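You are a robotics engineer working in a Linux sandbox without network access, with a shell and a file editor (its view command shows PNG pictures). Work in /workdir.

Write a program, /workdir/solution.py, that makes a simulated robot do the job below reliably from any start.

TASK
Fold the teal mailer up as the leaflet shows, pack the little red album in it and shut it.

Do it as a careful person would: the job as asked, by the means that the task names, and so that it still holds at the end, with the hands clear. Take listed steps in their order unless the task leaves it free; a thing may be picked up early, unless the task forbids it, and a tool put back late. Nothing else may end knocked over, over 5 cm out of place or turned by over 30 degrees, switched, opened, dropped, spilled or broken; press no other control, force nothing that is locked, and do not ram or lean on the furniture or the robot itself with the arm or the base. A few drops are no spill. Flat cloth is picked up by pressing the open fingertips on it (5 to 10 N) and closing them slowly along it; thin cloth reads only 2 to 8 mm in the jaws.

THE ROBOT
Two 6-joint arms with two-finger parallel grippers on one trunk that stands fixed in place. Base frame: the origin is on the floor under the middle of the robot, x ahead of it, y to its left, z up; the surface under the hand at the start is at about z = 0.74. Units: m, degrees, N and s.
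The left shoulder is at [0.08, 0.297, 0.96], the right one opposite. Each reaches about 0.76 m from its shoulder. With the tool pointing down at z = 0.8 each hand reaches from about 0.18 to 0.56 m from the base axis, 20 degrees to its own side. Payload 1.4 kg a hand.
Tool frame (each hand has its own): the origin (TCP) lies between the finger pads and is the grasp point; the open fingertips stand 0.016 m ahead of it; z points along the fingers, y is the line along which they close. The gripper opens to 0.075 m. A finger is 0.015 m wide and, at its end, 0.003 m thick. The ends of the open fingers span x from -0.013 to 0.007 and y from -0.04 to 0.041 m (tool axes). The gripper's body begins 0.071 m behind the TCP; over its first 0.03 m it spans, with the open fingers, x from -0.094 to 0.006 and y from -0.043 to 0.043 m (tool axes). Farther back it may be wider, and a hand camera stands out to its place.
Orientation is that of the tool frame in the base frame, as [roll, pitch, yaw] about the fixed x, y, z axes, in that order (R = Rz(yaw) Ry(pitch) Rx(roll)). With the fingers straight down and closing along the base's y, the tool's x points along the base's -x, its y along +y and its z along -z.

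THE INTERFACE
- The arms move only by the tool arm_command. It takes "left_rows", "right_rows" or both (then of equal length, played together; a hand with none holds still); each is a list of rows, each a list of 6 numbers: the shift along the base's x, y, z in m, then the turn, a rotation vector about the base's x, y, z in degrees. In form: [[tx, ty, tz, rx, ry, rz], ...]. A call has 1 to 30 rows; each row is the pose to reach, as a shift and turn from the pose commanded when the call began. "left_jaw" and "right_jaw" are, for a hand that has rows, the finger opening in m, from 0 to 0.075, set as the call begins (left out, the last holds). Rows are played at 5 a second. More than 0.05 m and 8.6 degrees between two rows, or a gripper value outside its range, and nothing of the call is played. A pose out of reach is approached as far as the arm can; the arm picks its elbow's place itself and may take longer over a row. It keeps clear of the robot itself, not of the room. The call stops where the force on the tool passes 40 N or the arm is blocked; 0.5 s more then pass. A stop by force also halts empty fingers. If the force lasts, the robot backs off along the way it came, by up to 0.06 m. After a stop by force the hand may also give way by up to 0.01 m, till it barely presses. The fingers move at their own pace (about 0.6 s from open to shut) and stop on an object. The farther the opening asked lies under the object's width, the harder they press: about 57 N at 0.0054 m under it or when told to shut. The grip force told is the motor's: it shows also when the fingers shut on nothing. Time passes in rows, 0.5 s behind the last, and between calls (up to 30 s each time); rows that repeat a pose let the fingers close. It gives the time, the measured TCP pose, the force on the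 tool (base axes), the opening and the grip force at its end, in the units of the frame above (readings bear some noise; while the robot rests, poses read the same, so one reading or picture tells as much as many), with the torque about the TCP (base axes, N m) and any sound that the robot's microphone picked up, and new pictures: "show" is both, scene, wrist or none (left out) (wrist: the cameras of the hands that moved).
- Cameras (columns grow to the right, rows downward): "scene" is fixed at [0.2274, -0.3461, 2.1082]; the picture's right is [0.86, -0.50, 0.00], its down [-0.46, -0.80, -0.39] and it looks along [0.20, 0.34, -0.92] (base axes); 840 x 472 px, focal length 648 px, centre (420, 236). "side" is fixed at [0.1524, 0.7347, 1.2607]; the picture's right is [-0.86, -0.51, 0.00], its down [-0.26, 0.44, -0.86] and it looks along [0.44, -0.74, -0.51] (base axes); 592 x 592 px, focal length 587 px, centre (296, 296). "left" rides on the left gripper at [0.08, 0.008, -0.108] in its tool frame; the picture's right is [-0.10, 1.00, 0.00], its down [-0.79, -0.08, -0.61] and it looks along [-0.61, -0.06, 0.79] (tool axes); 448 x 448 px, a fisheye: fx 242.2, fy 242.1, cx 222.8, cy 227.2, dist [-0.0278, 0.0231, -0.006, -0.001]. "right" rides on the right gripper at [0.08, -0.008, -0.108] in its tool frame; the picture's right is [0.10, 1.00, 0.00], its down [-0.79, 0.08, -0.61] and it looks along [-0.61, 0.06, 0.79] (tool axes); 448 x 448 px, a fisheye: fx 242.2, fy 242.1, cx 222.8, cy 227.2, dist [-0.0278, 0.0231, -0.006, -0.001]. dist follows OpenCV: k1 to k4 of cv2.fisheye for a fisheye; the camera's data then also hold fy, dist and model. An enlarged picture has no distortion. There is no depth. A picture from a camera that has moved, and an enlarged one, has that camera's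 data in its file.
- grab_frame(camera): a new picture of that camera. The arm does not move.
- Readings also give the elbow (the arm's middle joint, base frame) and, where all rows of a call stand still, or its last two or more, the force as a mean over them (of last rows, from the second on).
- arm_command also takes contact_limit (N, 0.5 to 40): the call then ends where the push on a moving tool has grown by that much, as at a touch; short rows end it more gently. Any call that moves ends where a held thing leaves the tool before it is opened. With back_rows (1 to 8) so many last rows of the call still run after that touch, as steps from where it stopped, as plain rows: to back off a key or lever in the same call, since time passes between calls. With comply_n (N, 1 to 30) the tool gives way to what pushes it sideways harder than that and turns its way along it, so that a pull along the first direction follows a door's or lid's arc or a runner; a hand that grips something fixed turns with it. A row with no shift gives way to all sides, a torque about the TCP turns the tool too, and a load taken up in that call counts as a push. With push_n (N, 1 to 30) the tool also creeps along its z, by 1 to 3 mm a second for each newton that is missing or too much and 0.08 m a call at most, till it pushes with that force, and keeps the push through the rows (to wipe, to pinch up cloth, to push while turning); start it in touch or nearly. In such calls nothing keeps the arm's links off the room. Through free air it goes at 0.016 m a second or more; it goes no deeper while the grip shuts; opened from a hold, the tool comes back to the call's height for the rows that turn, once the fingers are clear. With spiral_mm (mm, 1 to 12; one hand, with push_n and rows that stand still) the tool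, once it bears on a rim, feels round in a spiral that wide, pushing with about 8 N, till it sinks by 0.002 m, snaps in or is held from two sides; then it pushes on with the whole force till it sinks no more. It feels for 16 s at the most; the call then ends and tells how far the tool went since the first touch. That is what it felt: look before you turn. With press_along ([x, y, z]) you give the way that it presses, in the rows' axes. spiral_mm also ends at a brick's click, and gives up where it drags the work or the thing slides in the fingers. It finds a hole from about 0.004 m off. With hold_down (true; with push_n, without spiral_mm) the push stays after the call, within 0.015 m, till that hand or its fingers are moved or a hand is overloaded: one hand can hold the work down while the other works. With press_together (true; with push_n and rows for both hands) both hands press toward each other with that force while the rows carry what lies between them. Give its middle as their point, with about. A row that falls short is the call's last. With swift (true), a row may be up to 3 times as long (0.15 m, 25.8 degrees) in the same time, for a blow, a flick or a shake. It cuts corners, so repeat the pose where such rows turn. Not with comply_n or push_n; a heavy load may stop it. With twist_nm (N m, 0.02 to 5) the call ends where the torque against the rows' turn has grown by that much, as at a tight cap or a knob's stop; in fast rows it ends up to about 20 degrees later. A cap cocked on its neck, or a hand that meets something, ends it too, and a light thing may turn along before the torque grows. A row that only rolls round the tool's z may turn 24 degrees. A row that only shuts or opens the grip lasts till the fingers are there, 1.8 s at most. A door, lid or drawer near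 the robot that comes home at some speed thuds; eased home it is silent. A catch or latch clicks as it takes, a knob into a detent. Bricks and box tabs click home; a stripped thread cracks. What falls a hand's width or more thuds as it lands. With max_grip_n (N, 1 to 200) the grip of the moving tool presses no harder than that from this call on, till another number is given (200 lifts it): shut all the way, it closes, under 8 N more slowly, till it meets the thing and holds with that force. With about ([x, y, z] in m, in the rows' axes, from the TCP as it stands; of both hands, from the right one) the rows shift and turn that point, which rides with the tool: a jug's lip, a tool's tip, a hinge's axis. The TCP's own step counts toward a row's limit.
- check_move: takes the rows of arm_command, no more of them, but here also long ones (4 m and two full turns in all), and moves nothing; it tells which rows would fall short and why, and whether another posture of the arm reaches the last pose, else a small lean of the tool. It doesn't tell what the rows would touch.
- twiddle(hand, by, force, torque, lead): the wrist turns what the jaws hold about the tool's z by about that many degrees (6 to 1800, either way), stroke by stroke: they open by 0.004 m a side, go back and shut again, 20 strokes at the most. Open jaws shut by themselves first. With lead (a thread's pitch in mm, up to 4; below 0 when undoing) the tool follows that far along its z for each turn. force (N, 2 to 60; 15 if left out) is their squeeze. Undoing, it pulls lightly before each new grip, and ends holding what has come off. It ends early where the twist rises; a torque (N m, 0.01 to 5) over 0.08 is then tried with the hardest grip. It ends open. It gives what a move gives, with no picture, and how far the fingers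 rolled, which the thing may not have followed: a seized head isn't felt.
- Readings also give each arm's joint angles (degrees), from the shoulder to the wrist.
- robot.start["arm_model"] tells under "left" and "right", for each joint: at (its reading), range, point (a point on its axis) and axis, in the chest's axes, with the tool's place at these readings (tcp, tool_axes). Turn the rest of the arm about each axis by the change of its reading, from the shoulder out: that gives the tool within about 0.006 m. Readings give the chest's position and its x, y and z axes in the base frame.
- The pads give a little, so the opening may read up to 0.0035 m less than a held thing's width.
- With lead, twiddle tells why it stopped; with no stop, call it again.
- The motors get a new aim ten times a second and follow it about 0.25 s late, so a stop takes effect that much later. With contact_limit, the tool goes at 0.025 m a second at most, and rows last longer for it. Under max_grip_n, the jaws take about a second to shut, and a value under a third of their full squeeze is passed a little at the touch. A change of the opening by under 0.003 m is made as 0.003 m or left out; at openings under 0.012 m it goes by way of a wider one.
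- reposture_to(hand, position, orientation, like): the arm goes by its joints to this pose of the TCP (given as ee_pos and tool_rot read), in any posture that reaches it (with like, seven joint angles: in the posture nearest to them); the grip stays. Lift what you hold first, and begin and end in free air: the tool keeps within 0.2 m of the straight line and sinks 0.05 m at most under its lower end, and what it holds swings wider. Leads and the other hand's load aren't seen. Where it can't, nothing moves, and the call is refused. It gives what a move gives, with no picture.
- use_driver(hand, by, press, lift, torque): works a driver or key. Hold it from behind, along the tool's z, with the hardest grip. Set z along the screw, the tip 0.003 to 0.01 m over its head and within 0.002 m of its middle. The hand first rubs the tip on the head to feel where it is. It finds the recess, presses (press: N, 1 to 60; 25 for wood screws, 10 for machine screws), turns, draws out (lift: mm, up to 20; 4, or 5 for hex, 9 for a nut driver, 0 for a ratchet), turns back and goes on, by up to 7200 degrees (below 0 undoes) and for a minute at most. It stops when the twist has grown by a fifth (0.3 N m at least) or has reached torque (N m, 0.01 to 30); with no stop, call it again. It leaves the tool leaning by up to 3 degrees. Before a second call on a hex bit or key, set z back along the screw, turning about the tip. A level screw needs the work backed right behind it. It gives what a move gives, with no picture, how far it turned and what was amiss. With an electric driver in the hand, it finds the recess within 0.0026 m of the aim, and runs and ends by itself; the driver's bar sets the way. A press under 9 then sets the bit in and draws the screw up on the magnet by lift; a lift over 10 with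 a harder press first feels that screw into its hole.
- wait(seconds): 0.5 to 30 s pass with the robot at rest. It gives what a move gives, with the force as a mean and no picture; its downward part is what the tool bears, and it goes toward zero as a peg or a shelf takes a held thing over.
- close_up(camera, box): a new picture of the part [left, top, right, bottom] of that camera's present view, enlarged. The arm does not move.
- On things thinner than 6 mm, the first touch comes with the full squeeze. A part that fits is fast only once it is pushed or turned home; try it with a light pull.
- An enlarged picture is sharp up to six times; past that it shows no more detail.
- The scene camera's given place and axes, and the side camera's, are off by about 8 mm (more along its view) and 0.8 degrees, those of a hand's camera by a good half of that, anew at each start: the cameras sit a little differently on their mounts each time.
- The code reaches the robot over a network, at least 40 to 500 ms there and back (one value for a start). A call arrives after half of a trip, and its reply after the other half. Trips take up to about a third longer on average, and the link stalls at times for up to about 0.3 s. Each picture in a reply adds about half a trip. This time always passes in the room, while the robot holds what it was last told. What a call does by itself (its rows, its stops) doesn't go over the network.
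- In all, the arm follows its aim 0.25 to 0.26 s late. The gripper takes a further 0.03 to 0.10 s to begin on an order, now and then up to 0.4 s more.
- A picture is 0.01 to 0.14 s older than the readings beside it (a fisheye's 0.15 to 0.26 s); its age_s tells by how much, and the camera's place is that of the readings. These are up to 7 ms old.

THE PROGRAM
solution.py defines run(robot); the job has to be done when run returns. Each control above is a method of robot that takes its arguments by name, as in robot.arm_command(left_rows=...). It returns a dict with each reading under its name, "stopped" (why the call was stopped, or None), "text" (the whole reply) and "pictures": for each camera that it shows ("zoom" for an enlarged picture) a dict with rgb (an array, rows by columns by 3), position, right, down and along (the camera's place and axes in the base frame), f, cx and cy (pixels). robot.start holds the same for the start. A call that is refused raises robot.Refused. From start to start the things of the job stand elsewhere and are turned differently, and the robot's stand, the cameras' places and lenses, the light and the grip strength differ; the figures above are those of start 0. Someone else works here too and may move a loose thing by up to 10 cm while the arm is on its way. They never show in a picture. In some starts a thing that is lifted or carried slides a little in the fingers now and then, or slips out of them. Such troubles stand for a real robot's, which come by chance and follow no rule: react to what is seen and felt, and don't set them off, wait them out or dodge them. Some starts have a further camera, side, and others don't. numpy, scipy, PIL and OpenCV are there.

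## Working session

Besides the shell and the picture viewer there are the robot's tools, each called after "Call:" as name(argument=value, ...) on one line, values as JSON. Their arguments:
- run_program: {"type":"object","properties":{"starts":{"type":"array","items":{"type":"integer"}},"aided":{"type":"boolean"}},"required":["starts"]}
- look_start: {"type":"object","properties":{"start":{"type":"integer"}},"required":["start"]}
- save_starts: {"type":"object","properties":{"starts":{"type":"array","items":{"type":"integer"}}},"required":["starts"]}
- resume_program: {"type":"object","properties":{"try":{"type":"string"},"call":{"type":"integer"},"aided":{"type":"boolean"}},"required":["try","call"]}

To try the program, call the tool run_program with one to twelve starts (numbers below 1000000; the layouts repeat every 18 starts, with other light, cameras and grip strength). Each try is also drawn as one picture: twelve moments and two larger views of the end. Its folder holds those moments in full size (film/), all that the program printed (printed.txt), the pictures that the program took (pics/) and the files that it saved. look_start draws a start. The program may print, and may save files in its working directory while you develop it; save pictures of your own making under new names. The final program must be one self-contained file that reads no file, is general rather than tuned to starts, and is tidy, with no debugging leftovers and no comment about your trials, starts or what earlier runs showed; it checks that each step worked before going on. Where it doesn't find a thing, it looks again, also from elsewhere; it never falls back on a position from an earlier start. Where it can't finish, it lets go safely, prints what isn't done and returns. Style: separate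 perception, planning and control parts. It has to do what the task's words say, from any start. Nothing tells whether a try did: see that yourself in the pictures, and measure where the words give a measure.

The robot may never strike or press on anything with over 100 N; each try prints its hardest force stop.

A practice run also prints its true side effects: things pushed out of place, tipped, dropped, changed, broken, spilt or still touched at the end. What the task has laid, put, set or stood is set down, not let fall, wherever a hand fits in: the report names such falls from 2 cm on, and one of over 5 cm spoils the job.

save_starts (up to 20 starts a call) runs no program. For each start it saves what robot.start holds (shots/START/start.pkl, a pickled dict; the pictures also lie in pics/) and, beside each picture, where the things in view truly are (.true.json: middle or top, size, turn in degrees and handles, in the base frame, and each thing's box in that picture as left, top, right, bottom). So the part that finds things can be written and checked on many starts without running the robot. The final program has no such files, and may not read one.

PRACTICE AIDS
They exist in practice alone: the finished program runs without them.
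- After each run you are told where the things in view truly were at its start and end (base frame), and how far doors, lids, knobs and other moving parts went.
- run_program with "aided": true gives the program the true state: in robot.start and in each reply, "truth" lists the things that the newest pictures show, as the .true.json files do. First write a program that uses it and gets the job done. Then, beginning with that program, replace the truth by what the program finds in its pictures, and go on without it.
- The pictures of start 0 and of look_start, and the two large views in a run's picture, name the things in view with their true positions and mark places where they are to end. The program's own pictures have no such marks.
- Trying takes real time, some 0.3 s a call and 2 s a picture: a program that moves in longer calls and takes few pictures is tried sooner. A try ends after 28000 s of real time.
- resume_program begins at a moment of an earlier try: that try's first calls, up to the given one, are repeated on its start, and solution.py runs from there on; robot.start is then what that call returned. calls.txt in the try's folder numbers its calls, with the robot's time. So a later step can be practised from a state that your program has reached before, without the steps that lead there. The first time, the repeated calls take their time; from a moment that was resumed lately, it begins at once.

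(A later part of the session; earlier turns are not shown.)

```bash
cd /workdir && sed -n 1700,2110p solution.py
```

```text
        above = album_grasp(album, heading, 35)
        if norm(above.p - hands[hand].aim.p) < 40 and norm(turn_of(above.R @ hands[hand].aim.R.T)) < 15:
            hands.go(hand, above)
            hands.settle(hand)
            hands.go(hand, album_grasp(album, heading, 7), step=10)
            hands.grip({hand: 0}, max_grip_n=30)
            require(holds_album(bench), "the album was missed")
            return
    raise Setback("the album did not lie still")


def holds_album(bench):
    return bench.hands["right"].jaw == 0 and abs(bench.hands["right"].opening - ALBUM_SIZE[0]) < 5


def over_base(box, x, y, z, yaw=0, force=ZERO):
    """The hand leans away from the upright lid, so the album is set down by one edge first."""
    return at(box.level(), (x, y, z), turn(12 * EX) @ tool(12, 180 + yaw, yaw), force=force)


def carry_album(bench, height, trail):
    """Low along the table and over the right wall. height is that of the fingertips on the album; trail gets the poses passed."""
    hands, hand = bench.hands, "right"

    def follow(*poses):
        for pose in poses:
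            hands.go(hand, pose, swing=8, hold=0)
            trail.append(pose)

    lifted, turned = shifted(hands[hand].aim, 14 * EZ), over_base(bench.box, 250, 100, height + 18)
    follow(lifted, lifted._replace(p=turned.p), halfway(hand, lifted._replace(p=turned.p), turned), turned)
    box = bench.confirm()
    follow(*(over_base(box, x, y, height + up) for x, y, up in ((210, -18, 18), (165, -18, 74), (5, -18, 74), (5, 2, 70))))
    bench.confirm()


def set_album_down(bench, height):
    hands, hand, box = bench.hands, "right", bench.box
    hands.go(hand, [over_base(box, 5, 4, height + 22)] + [over_base(box, 5, 5, height + 8, force=-push * EZ) for push in (0, 3)], step=12)
    require(holds_album(bench), "the album slipped out of the fingers")
    hands.go(hand, over_base(box, 5, 5, height + 7), 66, hold=3, max_grip_n=200)
    hands.go(hand, drawn_back(hands[hand].aim, 80), hold=0)


def album_in_mailer(bench):
    """Look into the mailer from above; gives the album's place and turn in it, or None."""
    bench.travel("right", over_base(bench.box, 40, -20, 130), jaw=66)
    box = bench.look(x=10, y=10, yaw=6)
    album = find_album([bench.eyes.wrist("right")], TABLE + CARD)
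    if album is not None and (np.abs(box.own(album.centre)[:2]) < (48, 32)).all():
        return *box.own(album.centre)[:2], wrap(album.yaw - box["yaw"] - 90, 180)


def reseat_album(bench, x, y, yaw):
    """Take up an album that has slipped into the mailer and lay it in the middle, if the fingers fit in beside it."""
    hands, hand = bench.hands, "right"
    if not (-12 < y < 18 and abs(yaw) < 15):
        print("The album slipped into the mailer, and lies where the fingers can't take it again")
        return
    bench.travel(hand, over_base(bench.box, x, y, 75, yaw), jaw=68, settle=True)
    hands.go(hand, over_base(bench.box, x, y, 16, yaw), step=8)
    hands.grip({hand: 0}, max_grip_n=30)
    require(holds_album(bench), "the album was missed")
    hands.go(hand, over_base(bench.box, x, y, 36, yaw), step=10)
    set_album_down(bench, 8)


def pack_album(bench):
    """Carry the album over; if that fails with it still in the fingers, it is put back."""
    hands = bench.hands
    if bench.album is None and (place := album_in_mailer(bench)):
        if bench.attempt < 3:
            reseat_album(bench, *place)
    else:
        pick_album(bench)
        height, trail, bench.album = bench.fingertip("right")[2], [hands["right"].aim], None
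        try:
            carry_album(bench, height, trail)
            set_album_down(bench, height)
        except Setback:
            if holds_album(bench):
                hands.go("right", trail[::-1], step=15)
            raise
    require(album_in_mailer(bench), "the album is not in the mailer")


def winged(box, angle, **angles):
    return box.but({"left wing": angle, "right wing": angle}, **angles)


def fold_wings(bench):
    """Take both wings, turn them in, and lower the lid until they stand between the side walls."""
    hands = bench.hands
    for hand in HANDS:
        bench.travel(hand, drawn_back(WING_GRIPS[hand].pose(bench.box), 70), jaw=50)
    bench.confirm()
    hands.move({hand: WING_GRIPS[hand].pose(bench.box) for hand in HANDS}, step=15)
    hands.settle(*HANDS)
    bench.close_on(WING_GRIPS)
    bench.look()
    bench.carry(bench.toward(winged(placed(bench.box, 462, 0, -90, back=89, lid=0), 0)), step=12)
    box = bench.look(x=8, y=8, yaw=4).level()
    bench.carry([winged(box, wing, lid=lid) for wing, lid in ((20, 0), (40, 3), (60, 7), (80, 11), (90, 16))], swing=7)
    bench.carry([winged(box, wing, lid=lid) for wing, lid in ((94, 23), (96, 31), (96, 38))], swing=4)
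    bench.carry([winged(bench.box, 92)])
    bench.look(lid=6, z=3, pitch=4)


def lookout(hand, box):
    """A pose clear of the lid's swing from which the hand's camera sees the lid from the side."""
    states = [box.level().but(yaw=box["yaw"] - turned, back=90, lid=56, tuck=0) for turned in (0, 12, 24)]
    poses = [at(state, (-170, 30, 110), tool(42, -5, -165)) if hand == "left" else drawn_back(TUCK_GRIP.pose(state), 70)
             for state in states]
    return max(poses, key=lambda pose: min(35, freedom(hand, pose, 75)))


def lower_lid(bench):
    """Change over to the tuck flap, and bend the lid down so that it stays half shut."""
    hands = bench.hands
    bench.release("right", 36)
    bench.look(lid=6, z=3, pitch=4, roll=3, yaw=4)
    bench.travel("right", drawn_back(TUCK_GRIP.pose(bench.box), 45), jaw=50, settle=True)
    bench.look()
    hands.go("right", TUCK_GRIP.pose(bench.box), step=12)
    bench.close_on({"right": TUCK_GRIP})
    hands.go("right", TUCK_GRIP.pose(bench.box, -2.5 * EZ))
    bench.release("left", 36, 55)
    bench.travel("left", lookout("left", bench.box))
    box = bench.look(x=8, y=8, yaw=4, lid=6, pitch=4).level()
    with suppress(Halt):
        bench.carry([box.but(lid=lid, tuck=tuck) for lid, tuck in ((46, -3), (58, -15), (70, -15), (82, -20))], pressing(2.5), step=12, hold=15)
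    bench.carry([box.but(lid=62, tuck=-10)] + [placed(box, 462 - 42 * t, 25 * t, -90 + 42 * t, lid=52, tuck=-5) for t in (0.1, 0.4, 0.7, 1)], pressing(1))
    bench.release("right", 40, 50)
    bench.box = bench.box.but(lid=47, tuck=0)
    bench.look(x=10, y=10, yaw=6, lid=8, tuck=6)


def along(angle):
    """Direction of the lid, or of the tuck flap, turned forward from upright by the angle."""
    return vec(0, -sin(angle), cos(angle))


def tuck_point(lid, tuck, distance):
    return LID_CREASE + 114.4 * along(lid) + distance * along(lid + tuck)


def lid_angle_for_edge(tuck, height):
    """How far the lid has to come down for the tuck flap's edge to be at that height."""
    return next((lid for lid in np.arange(45, 87, 0.5) if tuck_point(lid, tuck, 46.3)[2] < height), 87)


def backstop(box, y=63, force=0):
    """One left fingertip behind the back wall, the other over its upper edge."""
    return at(box, (0, y, 49), tool(58, -55, -158), BACKSTOP_TIP, (0, -force, -0.2 * force))


def ready_backstop(bench):
    box = bench.box.level()
    require(norm(box.origin - SHUTTING_PLACE.origin) < 80, "the mailer has slid too far from its place")
    off, ready = norm(bench.hands["left"].pose.p - backstop(box).p), shifted(backstop(box, 78), 5 * EZ)
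    if off > 30:
        bench.travel("left", ready, jaw=BACKSTOP_OPENING, settle=True)
    elif off > 6:
        bench.hands.go("left", ready, BACKSTOP_OPENING)
        bench.hands.settle("left")


def push_against_backstop(bench, poses, jaws=(), share=0.65):
    """A halt lets both hands go slack, so the move is then taken up again."""
    box = bench.box.level()
    for way in (poses, poses[-1:], poses[-1:]):
        stops = [backstop(box, force=share * max(0, pose.force @ box.axes[:, 1])) for pose in way]
        with suppress(Halt):
            bench.hands.move({"right": way, "left": stops}, jaws, step=8)
            return


def guide(bench, poses, opening):
    """Take the right hand down through the poses, allowing at each for its error and the mailer's give at the one before.

    Tells whether it got through without being held up.
    """
    box, correction = bench.box.level(), ZERO
    for pose in poses:
        push_against_backstop(bench, [shifted(pose, correction)], {"right": opening})
        error = (bench.hands["right"].pose.p - pose.p) @ box.axes - (bench.fingertip("left", BACKSTOP_TIP)[1] - 63) * EY
        correction = np.clip(correction - 0.7 * box.axes @ error, -20, 20)
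        if error[2] > 8.5:
            return False
    return True


def on_lid(box, lid, push=0, off=0):
    inward = along(lid + 90)
    return at(box, LID_CREASE + 95 * along(lid) - (off + CARD / 2) * inward, turn(10 * EX) @ tool(0, 0, 0), force=push * inward)


def tuck_is_in(box):
    return box["lid"] > 66 and tuck_point(box["lid"], box["tuck"], 46.3)[1] > -60


def tuck_is_ready(box):
    """Folded far enough, under a lid that leaves room to guide it in, or in already."""
    return tuck_is_in(box) or box["tuck"] > 66 and box["lid"] < 56


def inspect_lid(bench, guesses):
    """The tuck flap is easily hidden or seen edge-on, so the right hand also looks from low down."""
    bench.travel("right", at(bench.box.level(), (175, -80, 75), tool(60, 128, -30)), jaw=75)
    low = bench.eyes.wrist("right")
    for hand in HANDS:
        bench.travel(hand, lookout(hand, bench.box), jaw=75)
    return bench.look(unless=[dict(lid=lid, tuck=tuck) for lid, tuck in guesses], earlier=[low], x=8, y=8, yaw=6, lid=7, tuck=12)


def size_up_lid(bench):
    """After a setback, lid and tuck flap may stand anyhow."""
    if bench.attempt:
        inspect_lid(bench, [(lid, tuck) for lid in (36, 50, 64, 76) for tuck in (0, 35, 70, 100)] + [(90, 90)])


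def bend_tuck(bench):
    """Bend the tuck flap down over the front wall with the fingers' sloping edges."""
    hands, edge = bench.hands, vec(-20, 0, 0)

    def wedge(lid, tuck, slope, along_lid=0, across=0, off=0):
        point = tuck_point(lid, tuck, 46.3)
        force = along_lid * unit(LID_CREASE - point) + across * along(lid + tuck + 90)
        return at(bench.box.level(), point + off * along(90 - slope), tool(37 - slope, 90, -90), edge, force)

    lid, tuck = bench.box["lid"], bench.box["tuck"]
    if tuck > 20:
        return
    ready_backstop(bench)
    bench.travel("right", wedge(lid, tuck, 40, off=22), jaw=20, settle=True)
    lid = bench.confirm()["lid"]
    hands.go("left", backstop(bench.box.level()), step=10)
    hands["right"].contact = edge
    lowering = [(lid, tuck, 42), (lid + 5, tuck, 45, 2, 1), (max(lid + 5, 70), tuck, 48, 2.5, 2), (87, tuck, 48, 3.5, 3)]
    bending = [stage for stage in ((87, 20, 46, 4, 4.5), (86, 45, 35, 3, 5), (84, 62, 22, 2, 5.5), (83, 70, 15, 2, 6)) if stage[1] > tuck]
    push_against_backstop(bench, [wedge(*stage) for stage in lowering])
    push_against_backstop(bench, [wedge(*stage) for stage in bending])
    push_against_backstop(bench, [wedge(84, 62, 20), wedge(84, 40, 25, off=15), wedge(74, 28, 30, off=25)])
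    hands["right"].contact = TIP
    bench.box = bench.box.but(lid=72, tuck=30)
    bench.look(unless=[dict(lid=73, tuck=0), dict(lid=60, tuck=45)], x=8, y=8, yaw=6, lid=10, tuck=12)
    require(bench.box["tuck"] > 20, "the tuck flap's crease did not give")


def lower_tuck_edge(bench):
    """Press the lid down until the tuck flap's edge stands only a little above the front wall."""
    for height in (74, 62, 50):
        box = bench.box.level()
        if tuck_is_ready(box) or tuck_point(box["lid"], box["tuck"], 46.3)[2] < 88:
            return
        low = lid_angle_for_edge(box["tuck"], height)
        bench.travel("right", on_lid(box, box["lid"], off=20), jaw=0, settle=True)
        box = bench.confirm().level()
        bench.hands.go("right", [on_lid(box, lid, push) for lid, push in zip(np.linspace(box["lid"], low, 3), (0, 1, 1.5))], step=8, hold=8)
        bench.lift_off("right", 60)
        bench.box = box.but(lid=low - 3)
        bench.look(unless=[dict(lid=box["lid"])], x=8, y=8, yaw=4, lid=8)


def overfold_tuck(bench):
    """Push the tuck flap's edge toward the lid's crease with the side of a finger, until the flap is folded far under the lid."""
    hands, box, side = bench.hands, bench.box.level(), vec(-2, -5, bench.varied(5, 2, 7))

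    def on_edge(lid, tuck, push=0, off=0):
        point, lean = tuck_point(lid, tuck, 46.3), 8 + 0.75 * max(0, lid + tuck - 150)
        return at(box, point - off * EY, turn(lean * EX) @ tool(0, 0, 0), side, push * unit(LID_CREASE - point))

    def folded(tuck, push):
        """The lid rises as the flap goes round, so that the flap's edge passes over the front wall."""
        return on_edge(min(box["lid"], lid_angle_for_edge(tuck, 71)), tuck, push)

    def press_on(poses, span):
        """Harder and harder, until finger and backstop are no farther apart than the span."""
        for pose in poses:
            if bench.fingertip("left", BACKSTOP_TIP)[1] - bench.fingertip("right", side)[1] > span:
                push_against_backstop(bench, [pose])

    if tuck_is_ready(box):
        return
    ready_backstop(bench)
    bench.travel("right", shifted(on_edge(box["lid"], box["tuck"], off=15), 25 * EZ), jaw=0, settle=True)
    box = bench.confirm().level()
    lid, tuck = box["lid"], box["tuck"]
    hands.move({"left": backstop(box, 68), "right": on_edge(lid, tuck, off=10)}, step=10)
    hands.settle(*HANDS)
    push_against_backstop(bench, [on_edge(lid, tuck, off=-2), on_edge(lid, tuck, 2), folded(max(45, tuck + 8), 4.5)])
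    press_on([folded(*stage) for stage in ((62, 5.5), (70, 6), (72, 7), (72, 8), (72, 9.5), (72, 11))], 136)
    press_on([folded(100, 3.5), folded(118, 3)] + [folded(132, push) for push in (3, 4, 5, 6, 7)], 96)
    push_against_backstop(bench, [on_edge(55, 100, 1), on_edge(52, 70, off=6)])
    hands.go("right", shifted(on_edge(50, 60, off=15), 30 * EZ), step=10)
    bench.box = box.but(lid=48, tuck=70)
    bench.look(unless=[dict(lid=60, tuck=48), dict(lid=35, tuck=80), dict(lid=lid, tuck=tuck)], x=8, y=8, yaw=6, lid=8, tuck=12)
    require(bench.box["tuck"] > 60, "the tuck flap did not stay folded")


def enter_tuck(bench):
    """With one fingertip on the tuck flap and one on the lid, guide the flap in behind the front wall."""
    hands, box, lean = bench.hands, bench.box.level(), 26

    def on_flap(lid, tuck, opening, push=0, down=0, off=0, reach=33):
        inward = along(lid + tuck + 90)
        point = tuck_point(lid, tuck, reach) - (off + CARD / 2) * inward
        return at(box, point, turn(lean * EX) @ tool(0, 0, 0), pad(opening), push * inward + down * along(lid + 90))

    def on_both(lid, tuck, opening, *forces):
        return on_flap(lid, tuck, opening, *forces, reach=opening * sin(lean + 90 - lid) / sin(tuck) - 2)

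    if tuck_is_in(box):
        return
    ready_backstop(bench)
    bench.travel("right", shifted(on_flap(box["lid"], box["tuck"], 56, off=16), 20 * EZ), jaw=56, settle=True)
    box = bench.confirm().level()
    lid, tuck = box["lid"], box["tuck"]
    hands.move({"left": backstop(box), "right": on_flap(lid, tuck, 56, off=14)}, step=10)
    hands.settle("right")
    push_against_backstop(bench, [on_flap(lid, tuck, 46)], {"right": 46})
    push_against_backstop(bench, [on_flap(55, 95, 46, 2.3), on_flap(55, 112, 46, 3.2)])
    for more in (0, 8, 14):
        if guide(bench, [on_both(lid, tuck + more, 38, push, 1.8) for lid, tuck, push in TUCKING], 38):
            break
    back = bench.fingertip("right", pad(-38))
    push_against_backstop(bench, [at(box, back, turn(10 * EX) @ tool(0, 0, 0), pad(-58), -2 * EZ)], {"right": 58})
    bench.lift_off("right", 30)
    bench.box = box.but(lid=73, tuck=100)
    bench.look(unless=[dict(lid=68, tuck=70), dict(lid=55, tuck=77)], x=8, y=8, yaw=6, lid=6, tuck=10)
    require(tuck_is_in(bench.box), "the tuck flap did not go in behind the front wall")


def press_lid(bench):
    hands, box = bench.hands, bench.box.level()
    bench.withdraw("left")
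    bench.travel("right", on_lid(box, box["lid"], off=20), jaw=0, settle=True)
    box = bench.confirm().level()
    hands.go("right", [on_lid(box, box["lid"]), on_lid(box, max(80, box["lid"]), 3), on_lid(box, 90, 5), on_lid(box, 90, 7)], step=8, hold=10)
    bench.lift_off("right", 60)
    bench.box = box.but(lid=90, tuck=90)
    box = inspect_lid(bench, [(73, 100), (68, 70), (80, 50)])
    require(box["lid"] > 84 and box["tuck"] > 68, "the lid did not stay shut")


# ----------------------------------------------------------------------------------------------------
# The job: order of the steps
# ----------------------------------------------------------------------------------------------------

STAGES = [
    ("measure the arms", calibrate),
    ("lay the blank out", lay_out, take_front_wall),
    ("crease the back wall", hold_front_wall, crease_back_wall),
    ("fold the front wall", hold_front_wall, fold_front_wall),
    ("fold the back wall", hold_front_wall, fold_back_wall),
    ("fold the left side", hold_front_wall, fold_left_ears, fold_left_wall),
    ("change hands", hold_left_wall),
    ("fold the right side", hold_left_wall, fold_right_ears, fold_right_wall),
    ("pack the album", set_mailer_aside, pack_album),
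    ("fold the lid's wings in", fold_wings, lower_lid),
    ("tuck the lid in", size_up_lid, bend_tuck, lower_tuck_edge, overfold_tuck, enter_tuck, press_lid),
]
ATTEMPTS = 5


def recover(bench, before, holders):
    """Take the hands away, but for one that held the mailer before and still does, and see how things stand."""
    for hand in HANDS:
        if hand not in holders or hand not in bench.grips or bench.hands[hand].opening < 1.2:
            bench.withdraw(hand)
    if before is None:
        return
    expected = bench.box
    if bench.grips:
        bench.carry([before.level()], pressing(2))
    bench.box = bench.box.level().but({name: expected[name] for name in HINGES})
    loose = [name for name in HINGES if name not in bench.locked]
    bench.look(unless=[{name: before[name] for name in loose}], x=20, y=20, yaw=10, **dict.fromkeys(loose, 10))


def carry_out(bench, steps):
    """Work through the steps of a stage, beginning anew after a setback."""
    before, holders = bench.box, set(bench.grips)
    for bench.attempt in range(ATTEMPTS):
        try:
            if bench.attempt:
                recover(bench, before, holders)
            for step in steps:
                step(bench)
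            return
        except Setback as setback:
            if bench.attempt == ATTEMPTS - 1:
                raise
            print(f"Trying again, because {setback}")


def run(robot):
    bench = Bench(robot)
    for index, (_, *steps) in enumerate(STAGES):
        try:
            carry_out(bench, steps)
        except Setback as setback:
            print(f"Not done, because {setback}:", "; ".join(goal for goal, *_ in STAGES[index:]))
            break
    for hand in HANDS:
        with suppress(Setback):
            bench.withdraw(hand)
```

Call:
run_program(starts=[450,451,452,453,454,455,468,469,470,471,472,473])

```text
start 450: the program ran to its end; ended at 959 s after 614 calls; force stops 0; side effects: none; picture: runs/173_start450/film.png
truly, at the start (base frame, m): teal mailer middle [0.379, 0.133, 0.741], turned -105.0 degrees; little red album middle [0.526, -0.137, 0.751], turned -45.0 degrees; teal mailer inside top [0.383, 0.132, 0.743], turned -105.0 degrees; teal mailer left front ear middle [0.328, 0.267, 0.741], turned to -0.0 degrees (shut 90.0, open 0.0); teal mailer front wall middle [0.297, 0.156, 0.741], turned to 0.0 degrees (shut 90.0, open 0.0); teal mailer left outer wall middle [0.41, 0.249, 0.741], turned to -0.0 degrees (shut 90.0, open 0.0); teal mailer left wall top middle [0.418, 0.278, 0.741], turned to 0.0 degrees (shut 90.0, open 0.0); teal mailer left inner wall middle [0.426, 0.306, 0.741], turned to 0.0 degrees (shut 90.0, open 0.0); teal mailer left back ear middle [0.491, 0.223, 0.741], turned to 0.0 degrees (shut 90.0, open 0.0); teal mailer back wall middle [0.462, 0.111, 0.741], turned to -0.0 degrees (shut 90.0, open 0.0); teal mailer right front ear middle [0.267, 0.044, 0.741], turned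 to -0.0 degrees (shut 90.0, open 0.0); teal mailer right outer wall middle [0.347, 0.018, 0.741], turned to -0.0 degrees (shut 90.0, open 0.0); teal mailer right wall top middle [0.339, -0.011, 0.741], turned to 0.0 degrees (shut 90.0, open 0.0); teal mailer right back ear middle [0.43, 0.0, 0.741], turned to 0.0 degrees (shut 90.0, open 0.0); teal mailer left lid wing middle [0.571, 0.186, 0.741], turned to 0.0 degrees (shut 90.0, open 0.0); teal mailer lid middle [0.542, 0.089, 0.741], turned to -0.0 degrees (shut 90.0, open 0.0)
truly, at the end (base frame, m): teal mailer middle [0.433, 0.027, 0.741], turned -49.0 degrees; little red album middle [0.439, 0.022, 0.754], turned 39.0 degrees; teal mailer inside top [0.436, 0.03, 0.743], turned -49.0 degrees; teal mailer left wall top middle [0.374, 0.096, 0.795], turned to 89.1 degrees (shut 90.0, open 0.0); teal mailer left back ear middle [0.399, 0.117, 0.766], turned to 89.5 degrees (shut 90.0, open 0.0); teal mailer left outer wall middle [0.372, 0.098, 0.768], turned to 89.5 degrees (shut 90.0, open 0.0); teal mailer left inner wall middle [0.377, 0.093, 0.769], turned to 90.2 degrees (shut 90.0, open 0.0); teal mailer left lid wing middle [0.379, 0.09, 0.773], turned to 88.8 degrees (shut 90.0, open 0.0); teal mailer left front ear middle [0.349, 0.074, 0.767], turned to 89.5 degrees (shut 90.0, open 0.0); teal mailer back wall middle [0.477, 0.065, 0.768], turned to 90.8 degrees (shut 90.0, open 0.0); teal mailer right front ear middle [0.466, -0.063, 0.767], turned to 89.5 degrees (shut 90.0, open 0.0); teal mailer lid middle [0.433, 0.028, 0.792], turned to 91.5 degrees (shut 90.0, open 0.0); teal mailer front wall middle [0.388, -0.011, 0.768], turned to 89.6 degrees (shut 90.0, open 0.0); teal mailer tuck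 flap middle [0.39, -0.009, 0.767], turned to 88.0 degrees (shut 90.0, open 0.0); teal mailer right wall top middle [0.491, -0.041, 0.794], turned to 93.2 degrees (shut 90.0, open 0.0)
truly, parts that move: teal mailer left front ear turns from 90 (shut) to 0 (open) degrees: -0 at the start, -11.3 to 143.9 on the way, 89.5 at the end; teal mailer front wall turns from 90 (shut) to 0 (open) degrees: 0 at the start, 0 to 140 on the way, 89.6 at the end; teal mailer left outer wall turns from 90 (shut) to 0 (open) degrees: -0 at the start, -0 to 90.5 on the way, 89.5 at the end; teal mailer left wall top turns from 90 (shut) to 0 (open) degrees: 0 at the start, 0 to 93.7 on the way, 89.1 at the end; teal mailer left inner wall turns from 90 (shut) to 0 (open) degrees: 0 at the start, -2.2 to 110.9 on the way, 90.2 at the end; teal mailer left back ear turns from 90 (shut) to 0 (open) degrees: 0 at the start, -10.1 to 156.8 on the way, 89.5 at the end; teal mailer back wall turns from 90 (shut) to 0 (open) degrees: -0 at the start, -0.2 to 92.3 on the way, 90.8 at the end; teal mailer right front ear turns from 90 (shut) to 0 (open) degrees: -0 at the start, -11.3 to 137.4 on the way, 89.5 at the end

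start 451: the program ran to its end; ended at 1001 s after 606 calls; force stops 0; side effects: none; picture: runs/173_start451/film.png
truly, at the start (base frame, m): teal mailer middle [0.286, 0.099, 0.741], turned -66.0 degrees; little red album middle [0.543, -0.035, 0.751], turned -164.0 degrees; teal mailer inside top [0.29, 0.101, 0.743], turned -66.0 degrees; teal mailer left back ear middle [0.317, 0.239, 0.741], turned to 0.0 degrees (shut 90.0, open 0.0); teal mailer back wall middle [0.365, 0.133, 0.741], turned to -0.0 degrees (shut 90.0, open 0.0); teal mailer left lid wing middle [0.402, 0.26, 0.741], turned to 0.0 degrees (shut 90.0, open 0.0); teal mailer left outer wall middle [0.238, 0.209, 0.741], turned to -0.0 degrees (shut 90.0, open 0.0); teal mailer lid middle [0.441, 0.167, 0.741], turned to -0.0 degrees (shut 90.0, open 0.0); teal mailer left wall top middle [0.226, 0.236, 0.741], turned to 0.0 degrees (shut 90.0, open 0.0); teal mailer left inner wall middle [0.214, 0.263, 0.741], turned to 0.0 degrees (shut 90.0, open 0.0); teal mailer tuck flap middle [0.515, 0.199, 0.741], turned to -0.0 degrees (shut 90.0, open 0.0); teal mailer left front ear middle [0.163, 0.171, 0.741], turned to -0.0 degrees (shut 90.0, open 0.0); teal mailer right back ear middle [0.41, 0.027, 0.741], turned to 0.0 degrees (shut 90.0, open 0.0); teal mailer right lid wing middle [0.484, 0.075, 0.741], turned to 0.0 degrees (shut 90.0, open 0.0); teal mailer front wall middle [0.208, 0.065, 0.741], turned to 0.0 degrees (shut 90.0, open 0.0); teal mailer right outer wall middle [0.335, -0.011, 0.741], turned to -0.0 degrees (shut 90.0, open 0.0)
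truly, at the end (base frame, m): teal mailer middle [0.433, 0.021, 0.741], turned -49.0 degrees; little red album middle [0.438, 0.016, 0.754], turned -139.0 degrees; teal mailer inside top [0.436, 0.023, 0.743], turned -49.0 degrees; teal mailer left wall top middle [0.374, 0.089, 0.795], turned to 88.1 degrees (shut 90.0, open 0.0); teal mailer left back ear middle [0.398, 0.11, 0.766], turned to 89.5 degrees (shut 90.0, open 0.0); teal mailer left outer wall middle [0.371, 0.091, 0.768], turned to 89.5 degrees (shut 90.0, open 0.0); teal mailer left inner wall middle [0.376, 0.086, 0.769], turned to 91.1 degrees (shut 90.0, open 0.0); teal mailer left lid wing middle [0.379, 0.083, 0.773], turned to 88.8 degrees (shut 90.0, open 0.0); teal mailer left front ear middle [0.349, 0.067, 0.767], turned to 89.5 degrees (shut 90.0, open 0.0); mailer leaflet middle [0.634, 0.506, 0.873], turned -46.0 degrees; teal mailer right front ear middle [0.468, -0.069, 0.767], turned to 89.5 degrees (shut 90.0, open 0.0); teal mailer back wall middle [0.477, 0.059, 0.768], turned to 90.9 degrees (shut 90.0, open 0.0); teal mailer lid middle [0.434, 0.021, 0.792], turned to 91.4 degrees (shut 90.0, open 0.0); teal mailer front wall middle [0.389, -0.018, 0.768], turned to 89.6 degrees (shut 90.0, open 0.0); teal mailer tuck flap middle [0.391, -0.016, 0.767], turned to 88.1 degrees (shut 90.0, open 0.0); teal mailer right wall top middle [0.493, -0.047, 0.794], turned to 91.1 degrees (shut 90.0, open 0.0)
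truly, parts that move: teal mailer left back ear turns from 90 (shut) to 0 (open) degrees: 0 at the start, -9.8 to 149.7 on the way, 89.5 at the end; teal mailer back wall turns from 90 (shut) to 0 (open) degrees: -0 at the start, -0 to 92.4 on the way, 90.9 at the end; teal mailer left lid wing turns from 90 (shut) to 0 (open) degrees: 0 at the start, -3.2 to 95.2 on the way, 88.8 at the end; teal mailer left outer wall turns from 90 (shut) to 0 (open) degrees: -0 at the start, -0 to 90.5 on the way, 89.5 at the end; teal mailer lid turns from 90 (shut) to 0 (open) degrees: -0 at the start, -0.4 to 91.4 on the way, 91.4 at the end; teal mailer left wall top turns from 90 (shut) to 0 (open) degrees: 0 at the start, 0 to 91.7 on the way, 88.1 at the end; teal mailer left inner wall turns from 90 (shut) to 0 (open) degrees: 0 at the start, -1.4 to 111.9 on the way, 91.1 at the end; teal mailer tuck flap turns from 90 (shut) to 0 (open) degrees: -0 at the start, -17.9 to 132.2 on the way, 88.1 at the end

start 452: the program ran to its end; ended at 1209 s after 636 calls; force stops 0; side effects: none; picture: runs/173_start452/film.png
truly, at the start (base frame, m): teal mailer middle [0.348, 0.107, 0.741], turned -29.0 degrees; little red album middle [0.642, -0.091, 0.751], turned -81.0 degrees; teal mailer inside top [0.35, 0.111, 0.743], turned -29.0 degrees; teal mailer left back ear middle [0.286, 0.236, 0.741], turned to 0.0 degrees (shut 90.0, open 0.0); teal mailer left lid wing middle [0.341, 0.306, 0.741], turned to 0.0 degrees (shut 90.0, open 0.0); teal mailer back wall middle [0.389, 0.182, 0.741], turned to -0.0 degrees (shut 90.0, open 0.0); teal mailer left outer wall middle [0.243, 0.164, 0.741], turned to -0.0 degrees (shut 90.0, open 0.0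); teal mailer lid middle [0.429, 0.256, 0.741], turned to -0.0 degrees (shut 90.0, open 0.0); teal mailer left wall top middle [0.216, 0.179, 0.741], turned to 0.0 degrees (shut 90.0, open 0.0); teal mailer left inner wall middle [0.191, 0.193, 0.741], turned to 0.0 degrees (shut 90.0, open 0.0); teal mailer tuck flap middle [0.467, 0.327, 0.741], turned to -0.0 degrees (shut 90.0, open 0.0); teal mailer left front ear middle [0.206, 0.088, 0.741], turned to -0.0 degrees (shut 90.0, open 0.0); teal mailer right lid wing middle [0.519, 0.209, 0.741], turned to 0.0 degrees (shut 90.0, open 0.0); teal mailer front wall middle [0.307, 0.032, 0.741], turned to 0.0 degrees (shut 90.0, open 0.0); teal mailer right back ear middle [0.49, 0.126, 0.741], turned to 0.0 degrees (shut 90.0, open 0.0); teal mailer right outer wall middle [0.453, 0.05, 0.741], turned to -0.0 degrees (shut 90.0, open 0.0)
truly, at the end (base frame, m): teal mailer middle [0.43, 0.026, 0.741], turned -49.0 degrees; little red album middle [0.435, 0.025, 0.754], turned 41.0 degrees; teal mailer inside top [0.433, 0.029, 0.743], turned -49.0 degrees; teal mailer left wall top middle [0.371, 0.094, 0.794], turned to 91.9 degrees (shut 90.0, open 0.0); teal mailer left back ear middle [0.395, 0.116, 0.766], turned to 89.5 degrees (shut 90.0, open 0.0); teal mailer left outer wall middle [0.368, 0.097, 0.768], turned to 89.5 degrees (shut 90.0, open 0.0); teal mailer left inner wall middle [0.373, 0.092, 0.768], turned to 87.3 degrees (shut 90.0, open 0.0); teal mailer left lid wing middle [0.376, 0.089, 0.773], turned to 88.8 degrees (shut 90.0, open 0.0); teal mailer left front ear middle [0.345, 0.073, 0.767], turned to 89.5 degrees (shut 90.0, open 0.0); teal mailer right front ear middle [0.463, -0.064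, 0.767], turned to 89.5 degrees (shut 90.0, open 0.0); teal mailer back wall middle [0.474, 0.065, 0.768], turned to 90.9 degrees (shut 90.0, open 0.0); teal mailer lid middle [0.43, 0.027, 0.792], turned to 91.5 degrees (shut 90.0, open 0.0); teal mailer front wall middle [0.385, -0.012, 0.768], turned to 89.6 degrees (shut 90.0, open 0.0); teal mailer tuck flap middle [0.387, -0.01, 0.767], turned to 88.0 degrees (shut 90.0, open 0.0); teal mailer right wall top middle [0.489, -0.042, 0.794], turned to 92.3 degrees (shut 90.0, open 0.0)
truly, parts that move: teal mailer left back ear turns from 90 (shut) to 0 (open) degrees: 0 at the start, -9.4 to 152.1 on the way, 89.5 at the end; teal mailer left lid wing turns from 90 (shut) to 0 (open) degrees: 0 at the start, -2.6 to 95 on the way, 88.8 at the end; teal mailer back wall turns from 90 (shut) to 0 (open) degrees: -0 at the start, -0 to 92.3 on the way, 90.9 at the end; teal mailer left outer wall turns from 90 (shut) to 0 (open) degrees: -0 at the start, -0.1 to 90.5 on the way, 89.5 at the end; teal mailer lid turns from 90 (shut) to 0 (open) degrees: -0 at the start, -0.4 to 91.5 on the way, 91.5 at the end; teal mailer left wall top turns from 90 (shut) to 0 (open) degrees: 0 at the start, 0 to 99 on the way, 91.9 at the end; teal mailer left inner wall turns from 90 (shut) to 0 (open) degrees: 0 at the start, -1.6 to 110.9 on the way, 87.3 at the end; teal mailer tuck flap turns from 90 (shut) to 0 (open) degrees: -0 at the start, -18.1 to 122.1 on the way, 88 at the end

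start 453: the program ran to its end; ended at 977 s after 611 calls; force stops 0; side effects: none; picture: runs/173_start453/film.png
truly, at the start (base frame, m): teal mailer middle [0.402, 0.168, 0.741], turned -118.0 degrees; little red album middle [0.428, -0.156, 0.751], turned 89.0 degrees; teal mailer inside top [0.405, 0.166, 0.743], turned -118.0 degrees; teal mailer front wall middle [0.327, 0.208, 0.741], turned to 0.0 degrees (shut 90.0, open 0.0); teal mailer right front ear middle [0.272, 0.106, 0.741], turned to -0.0 degrees (shut 90.0, open 0.0); teal mailer left front ear middle [0.383, 0.31, 0.741], turned to -0.0 degrees (shut 90.0, open 0.0); teal mailer right outer wall middle [0.344, 0.062, 0.741], turned to -0.0 degrees (shut 90.0, open 0.0); teal mailer left outer wall middle [0.459, 0.273, 0.741], turned to -0.0 degrees (shut 90.0, open 0.0); teal mailer back wall middle [0.477, 0.127, 0.741], turned to -0.0 degrees (shut 90.0, open 0.0); teal mailer right wall top middle [0.33, 0.036, 0.741], turned to 0.0 degrees (shut 90.0, open 0.0); teal mailer left wall top middle [0.473, 0.3, 0.741], turned to 0.0 degrees (shut 90.0, open 0.0); teal mailer right inner wall middle [0.316, 0.01, 0.741], turned to 0.0 degrees (shut 90.0, open 0.0); teal mailer right back ear middle [0.42, 0.026, 0.741], turned to 0.0 degrees (shut 90.0, open 0.0); teal mailer left back ear middle [0.531, 0.23, 0.741], turned to 0.0 degrees (shut 90.0, open 0.0); teal mailer left inner wall middle [0.487, 0.325, 0.741], turned to 0.0 degrees (shut 90.0, open 0.0); teal mailer lid middle [0.551, 0.087, 0.741], turned to -0.0 degrees (shut 90.0, open 0.0)
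truly, at the end (base frame, m): teal mailer middle [0.432, 0.033, 0.741], turned -49.0 degrees; little red album middle [0.44, 0.03, 0.754], turned -140.0 degrees; teal mailer inside top [0.435, 0.035, 0.743], turned -49.0 degrees; teal mailer left wall top middle [0.373, 0.1, 0.795], turned to 88.3 degrees (shut 90.0, open 0.0); teal mailer left back ear middle [0.398, 0.122, 0.766], turned to 89.5 degrees (shut 90.0, open 0.0); teal mailer left outer wall middle [0.371, 0.103, 0.768], turned to 89.5 degrees (shut 90.0, open 0.0); teal mailer left inner wall middle [0.375, 0.098, 0.769], turned to 90.9 degrees (shut 90.0, open 0.0); teal mailer left lid wing middle [0.378, 0.095, 0.773], turned to 88.8 degrees (shut 90.0, open 0.0); teal mailer left front ear middle [0.348, 0.078, 0.767], turned to 89.5 degrees (shut 90.0, open 0.0); teal mailer right front ear middle [0.467, -0.057, 0.767], turned to 89.5 degrees (shut 90.0, open 0.0); teal mailer back wall middle [0.476, 0.071, 0.768], turned to 90.9 degrees (shut 90.0, open 0.0); teal mailer lid middle [0.433, 0.033, 0.792], turned to 91.4 degrees (shut 90.0, open 0.0); teal mailer front wall middle [0.388, -0.006, 0.768], turned to 89.6 degrees (shut 90.0, open 0.0); teal mailer tuck flap middle [0.39, -0.004, 0.767], turned to 88.0 degrees (shut 90.0, open 0.0); teal mailer right wall top middle [0.492, -0.035, 0.794], turned to 92.7 degrees (shut 90.0, open 0.0); teal mailer right outer wall middle [0.494, -0.038, 0.768], turned to 89.5 degrees (shut 90.0, open 0.0)
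truly, parts that move: teal mailer front wall turns from 90 (shut) to 0 (open) degrees: 0 at the start, 0 to 140.6 on the way, 89.6 at the end; teal mailer right front ear turns from 90 (shut) to 0 (open) degrees: -0 at the start, -12.4 to 137.9 on the way, 89.5 at the end; teal mailer left front ear turns from 90 (shut) to 0 (open) degrees: -0 at the start, -12.4 to 143.3 on the way, 89.5 at the end; teal mailer right outer wall turns from 90 (shut) to 0 (open) degrees: -0 at the start, -1 to 90.5 on the way, 89.5 at the end; teal mailer left outer wall turns from 90 (shut) to 0 (open) degrees: -0 at the start, -0.1 to 90.5 on the way, 89.5 at the end; teal mailer back wall turns from 90 (shut) to 0 (open) degrees: -0 at the start, -0 to 92.3 on the way, 90.9 at the end; teal mailer right wall top turns from 90 (shut) to 0 (open) degrees: 0 at the start, 0 to 99.4 on the way, 92.7 at the end; teal mailer left wall top turns from 90 (shut) to 0 (open) degrees: 0 at the start, 0 to 96.1 on the way, 88.3 at the end

start 454: the program ran to its end; ended at 1046 s after 608 calls; force stops 0; side effects: none; picture: runs/173_start454/film.png
truly, at the start (base frame, m): teal mailer middle [0.316, 0.151, 0.741], turned -67.0 degrees; little red album middle [0.632, -0.11, 0.751], turned 34.0 degrees; teal mailer inside top [0.319, 0.152, 0.743], turned -67.0 degrees; teal mailer left outer wall middle [0.27, 0.261, 0.741], turned to -0.0 degrees (shut 90.0, open 0.0); teal mailer left back ear middle [0.349, 0.29, 0.741], turned to 0.0 degrees (shut 90.0, open 0.0); teal mailer left wall top middle [0.258, 0.289, 0.741], turned to 0.0 degrees (shut 90.0, open 0.0); teal mailer left inner wall middle [0.247, 0.316, 0.741], turned to 0.0 degrees (shut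 90.0, open 0.0); teal mailer back wall middle [0.395, 0.183, 0.741], turned to -0.0 degrees (shut 90.0, open 0.0); teal mailer left front ear middle [0.193, 0.225, 0.741], turned to -0.0 degrees (shut 90.0, open 0.0); teal mailer left lid wing middle [0.435, 0.31, 0.741], turned to 0.0 degrees (shut 90.0, open 0.0); teal mailer front wall middle [0.237, 0.118, 0.741], turned to 0.0 degrees (shut 90.0, open 0.0); teal mailer lid middle [0.472, 0.216, 0.741], turned to -0.0 degrees (shut 90.0, open 0.0); teal mailer right outer wall middle [0.362, 0.04, 0.741], turned to -0.0 degrees (shut 90.0, open 0.0); teal mailer right back ear middle [0.438, 0.076, 0.741], turned to 0.0 degrees (shut 90.0, open 0.0); teal mailer right front ear middle [0.282, 0.011, 0.741], turned to -0.0 degrees (shut 90.0, open 0.0); teal mailer right lid wing middle [0.512, 0.123, 0.741], turned to 0.0 degrees (shut 90.0, open 0.0)
truly, at the end (base frame, m): teal mailer middle [0.421, 0.027, 0.741], turned -46.0 degrees; little red album middle [0.427, 0.019, 0.754], turned 44.0 degrees; teal mailer inside top [0.424, 0.029, 0.743], turned -46.0 degrees; teal mailer left back ear middle [0.382, 0.114, 0.766], turned to 89.5 degrees (shut 90.0, open 0.0); teal mailer left wall top middle [0.358, 0.091, 0.794], turned to 92.0 degrees (shut 90.0, open 0.0); teal mailer left outer wall middle [0.356, 0.094, 0.768], turned to 89.5 degrees (shut 90.0, open 0.0); teal mailer left inner wall middle [0.361, 0.089, 0.768], turned to 87.2 degrees (shut 90.0, open 0.0); teal mailer left lid wing middle [0.363, 0.086, 0.773], turned to 88.8 degrees (shut 90.0, open 0.0); teal mailer right front ear middle [0.46, -0.061, 0.767], turned to 89.5 degrees (shut 90.0, open 0.0); teal mailer back wall middle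 [0.463, 0.067, 0.768], turned to 90.9 degrees (shut 90.0, open 0.0); teal mailer lid middle [0.421, 0.027, 0.792], turned to 91.4 degrees (shut 90.0, open 0.0); teal mailer front wall middle [0.378, -0.015, 0.768], turned to 89.6 degrees (shut 90.0, open 0.0); mailer leaflet middle [0.675, 0.475, 0.873], turned -49.0 degrees; teal mailer tuck flap middle [0.381, -0.013, 0.767], turned to 88.1 degrees (shut 90.0, open 0.0); teal mailer right wall top middle [0.484, -0.038, 0.794], turned to 93.2 degrees (shut 90.0, open 0.0)
truly, parts that move: teal mailer left outer wall turns from 90 (shut) to 0 (open) degrees: -0 at the start, -0 to 90.5 on the way, 89.5 at the end; teal mailer left back ear turns from 90 (shut) to 0 (open) degrees: 0 at the start, -8.7 to 156.9 on the way, 89.5 at the end; teal mailer left wall top turns from 90 (shut) to 0 (open) degrees: 0 at the start, 0 to 94.7 on the way, 92 at the end; teal mailer left inner wall turns from 90 (shut) to 0 (open) degrees: 0 at the start, -1.3 to 110.9 on the way, 87.2 at the end; teal mailer back wall turns from 90 (shut) to 0 (open) degrees: -0 at the start, -0 to 140.2 on the way, 90.9 at the end; teal mailer left front ear turns from 90 (shut) to 0 (open) degrees: -0 at the start, -12.4 to 141.2 on the way, 89.5 at the end; teal mailer left lid wing turns from 90 (shut) to 0 (open) degrees: 0 at the start, -3.6 to 96.2 on the way, 88.8 at the end; teal mailer front wall turns from 90 (shut) to 0 (open) degrees: 0 at the start, 0 to 140.5 on the way, 89.6 at the end

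start 455: the program ran to its end; ended at 1019 s after 606 calls; force stops 0; side effects: none; picture: runs/173_start455/film.png
truly, at the start (base frame, m): teal mailer middle [0.384, 0.166, 0.741], turned -28.0 degrees; little red album middle [0.686, -0.102, 0.751], turned -71.0 degrees; teal mailer inside top [0.386, 0.17, 0.743], turned -28.0 degrees; teal mailer left outer wall middle [0.279, 0.223, 0.741], turned to -0.0 degrees (shut 90.0, open 0.0); teal mailer left front ear middle [0.242, 0.147, 0.741], turned to -0.0 degrees (shut 90.0, open 0.0); teal mailer left wall top middle [0.252, 0.238, 0.741], turned to 0.0 degrees (shut 90.0, open 0.0); teal mailer left inner wall middle [0.227, 0.252, 0.741], turned to 0.0 degrees (shut 90.0, open 0.0); teal mailer front wall middle [0.343, 0.091, 0.741], turned to 0.0 degrees (shut 90.0, open 0.0); teal mailer left back ear middle [0.322, 0.295, 0.741], turned to 0.0 degrees (shut 90.0, open 0.0); teal mailer back wall middle [0.425, 0.241, 0.741], turned to -0.0 degrees (shut 90.0, open 0.0); teal mailer left lid wing middle [0.377, 0.365, 0.741], turned to 0.0 degrees (shut 90.0, open 0.0); teal mailer right front ear middle [0.446, 0.037, 0.741], turned to -0.0 degrees (shut 90.0, open 0.0); teal mailer right outer wall middle [0.49, 0.109, 0.741], turned to -0.0 degrees (shut 90.0, open 0.0); teal mailer lid middle [0.465, 0.315, 0.741], turned to -0.0 degrees (shut 90.0, open 0.0); teal mailer right back ear middle [0.526, 0.185, 0.741], turned to 0.0 degrees (shut 90.0, open 0.0); teal mailer right wall top middle [0.516, 0.095, 0.741], turned to 0.0 degrees (shut 90.0, open 0.0)
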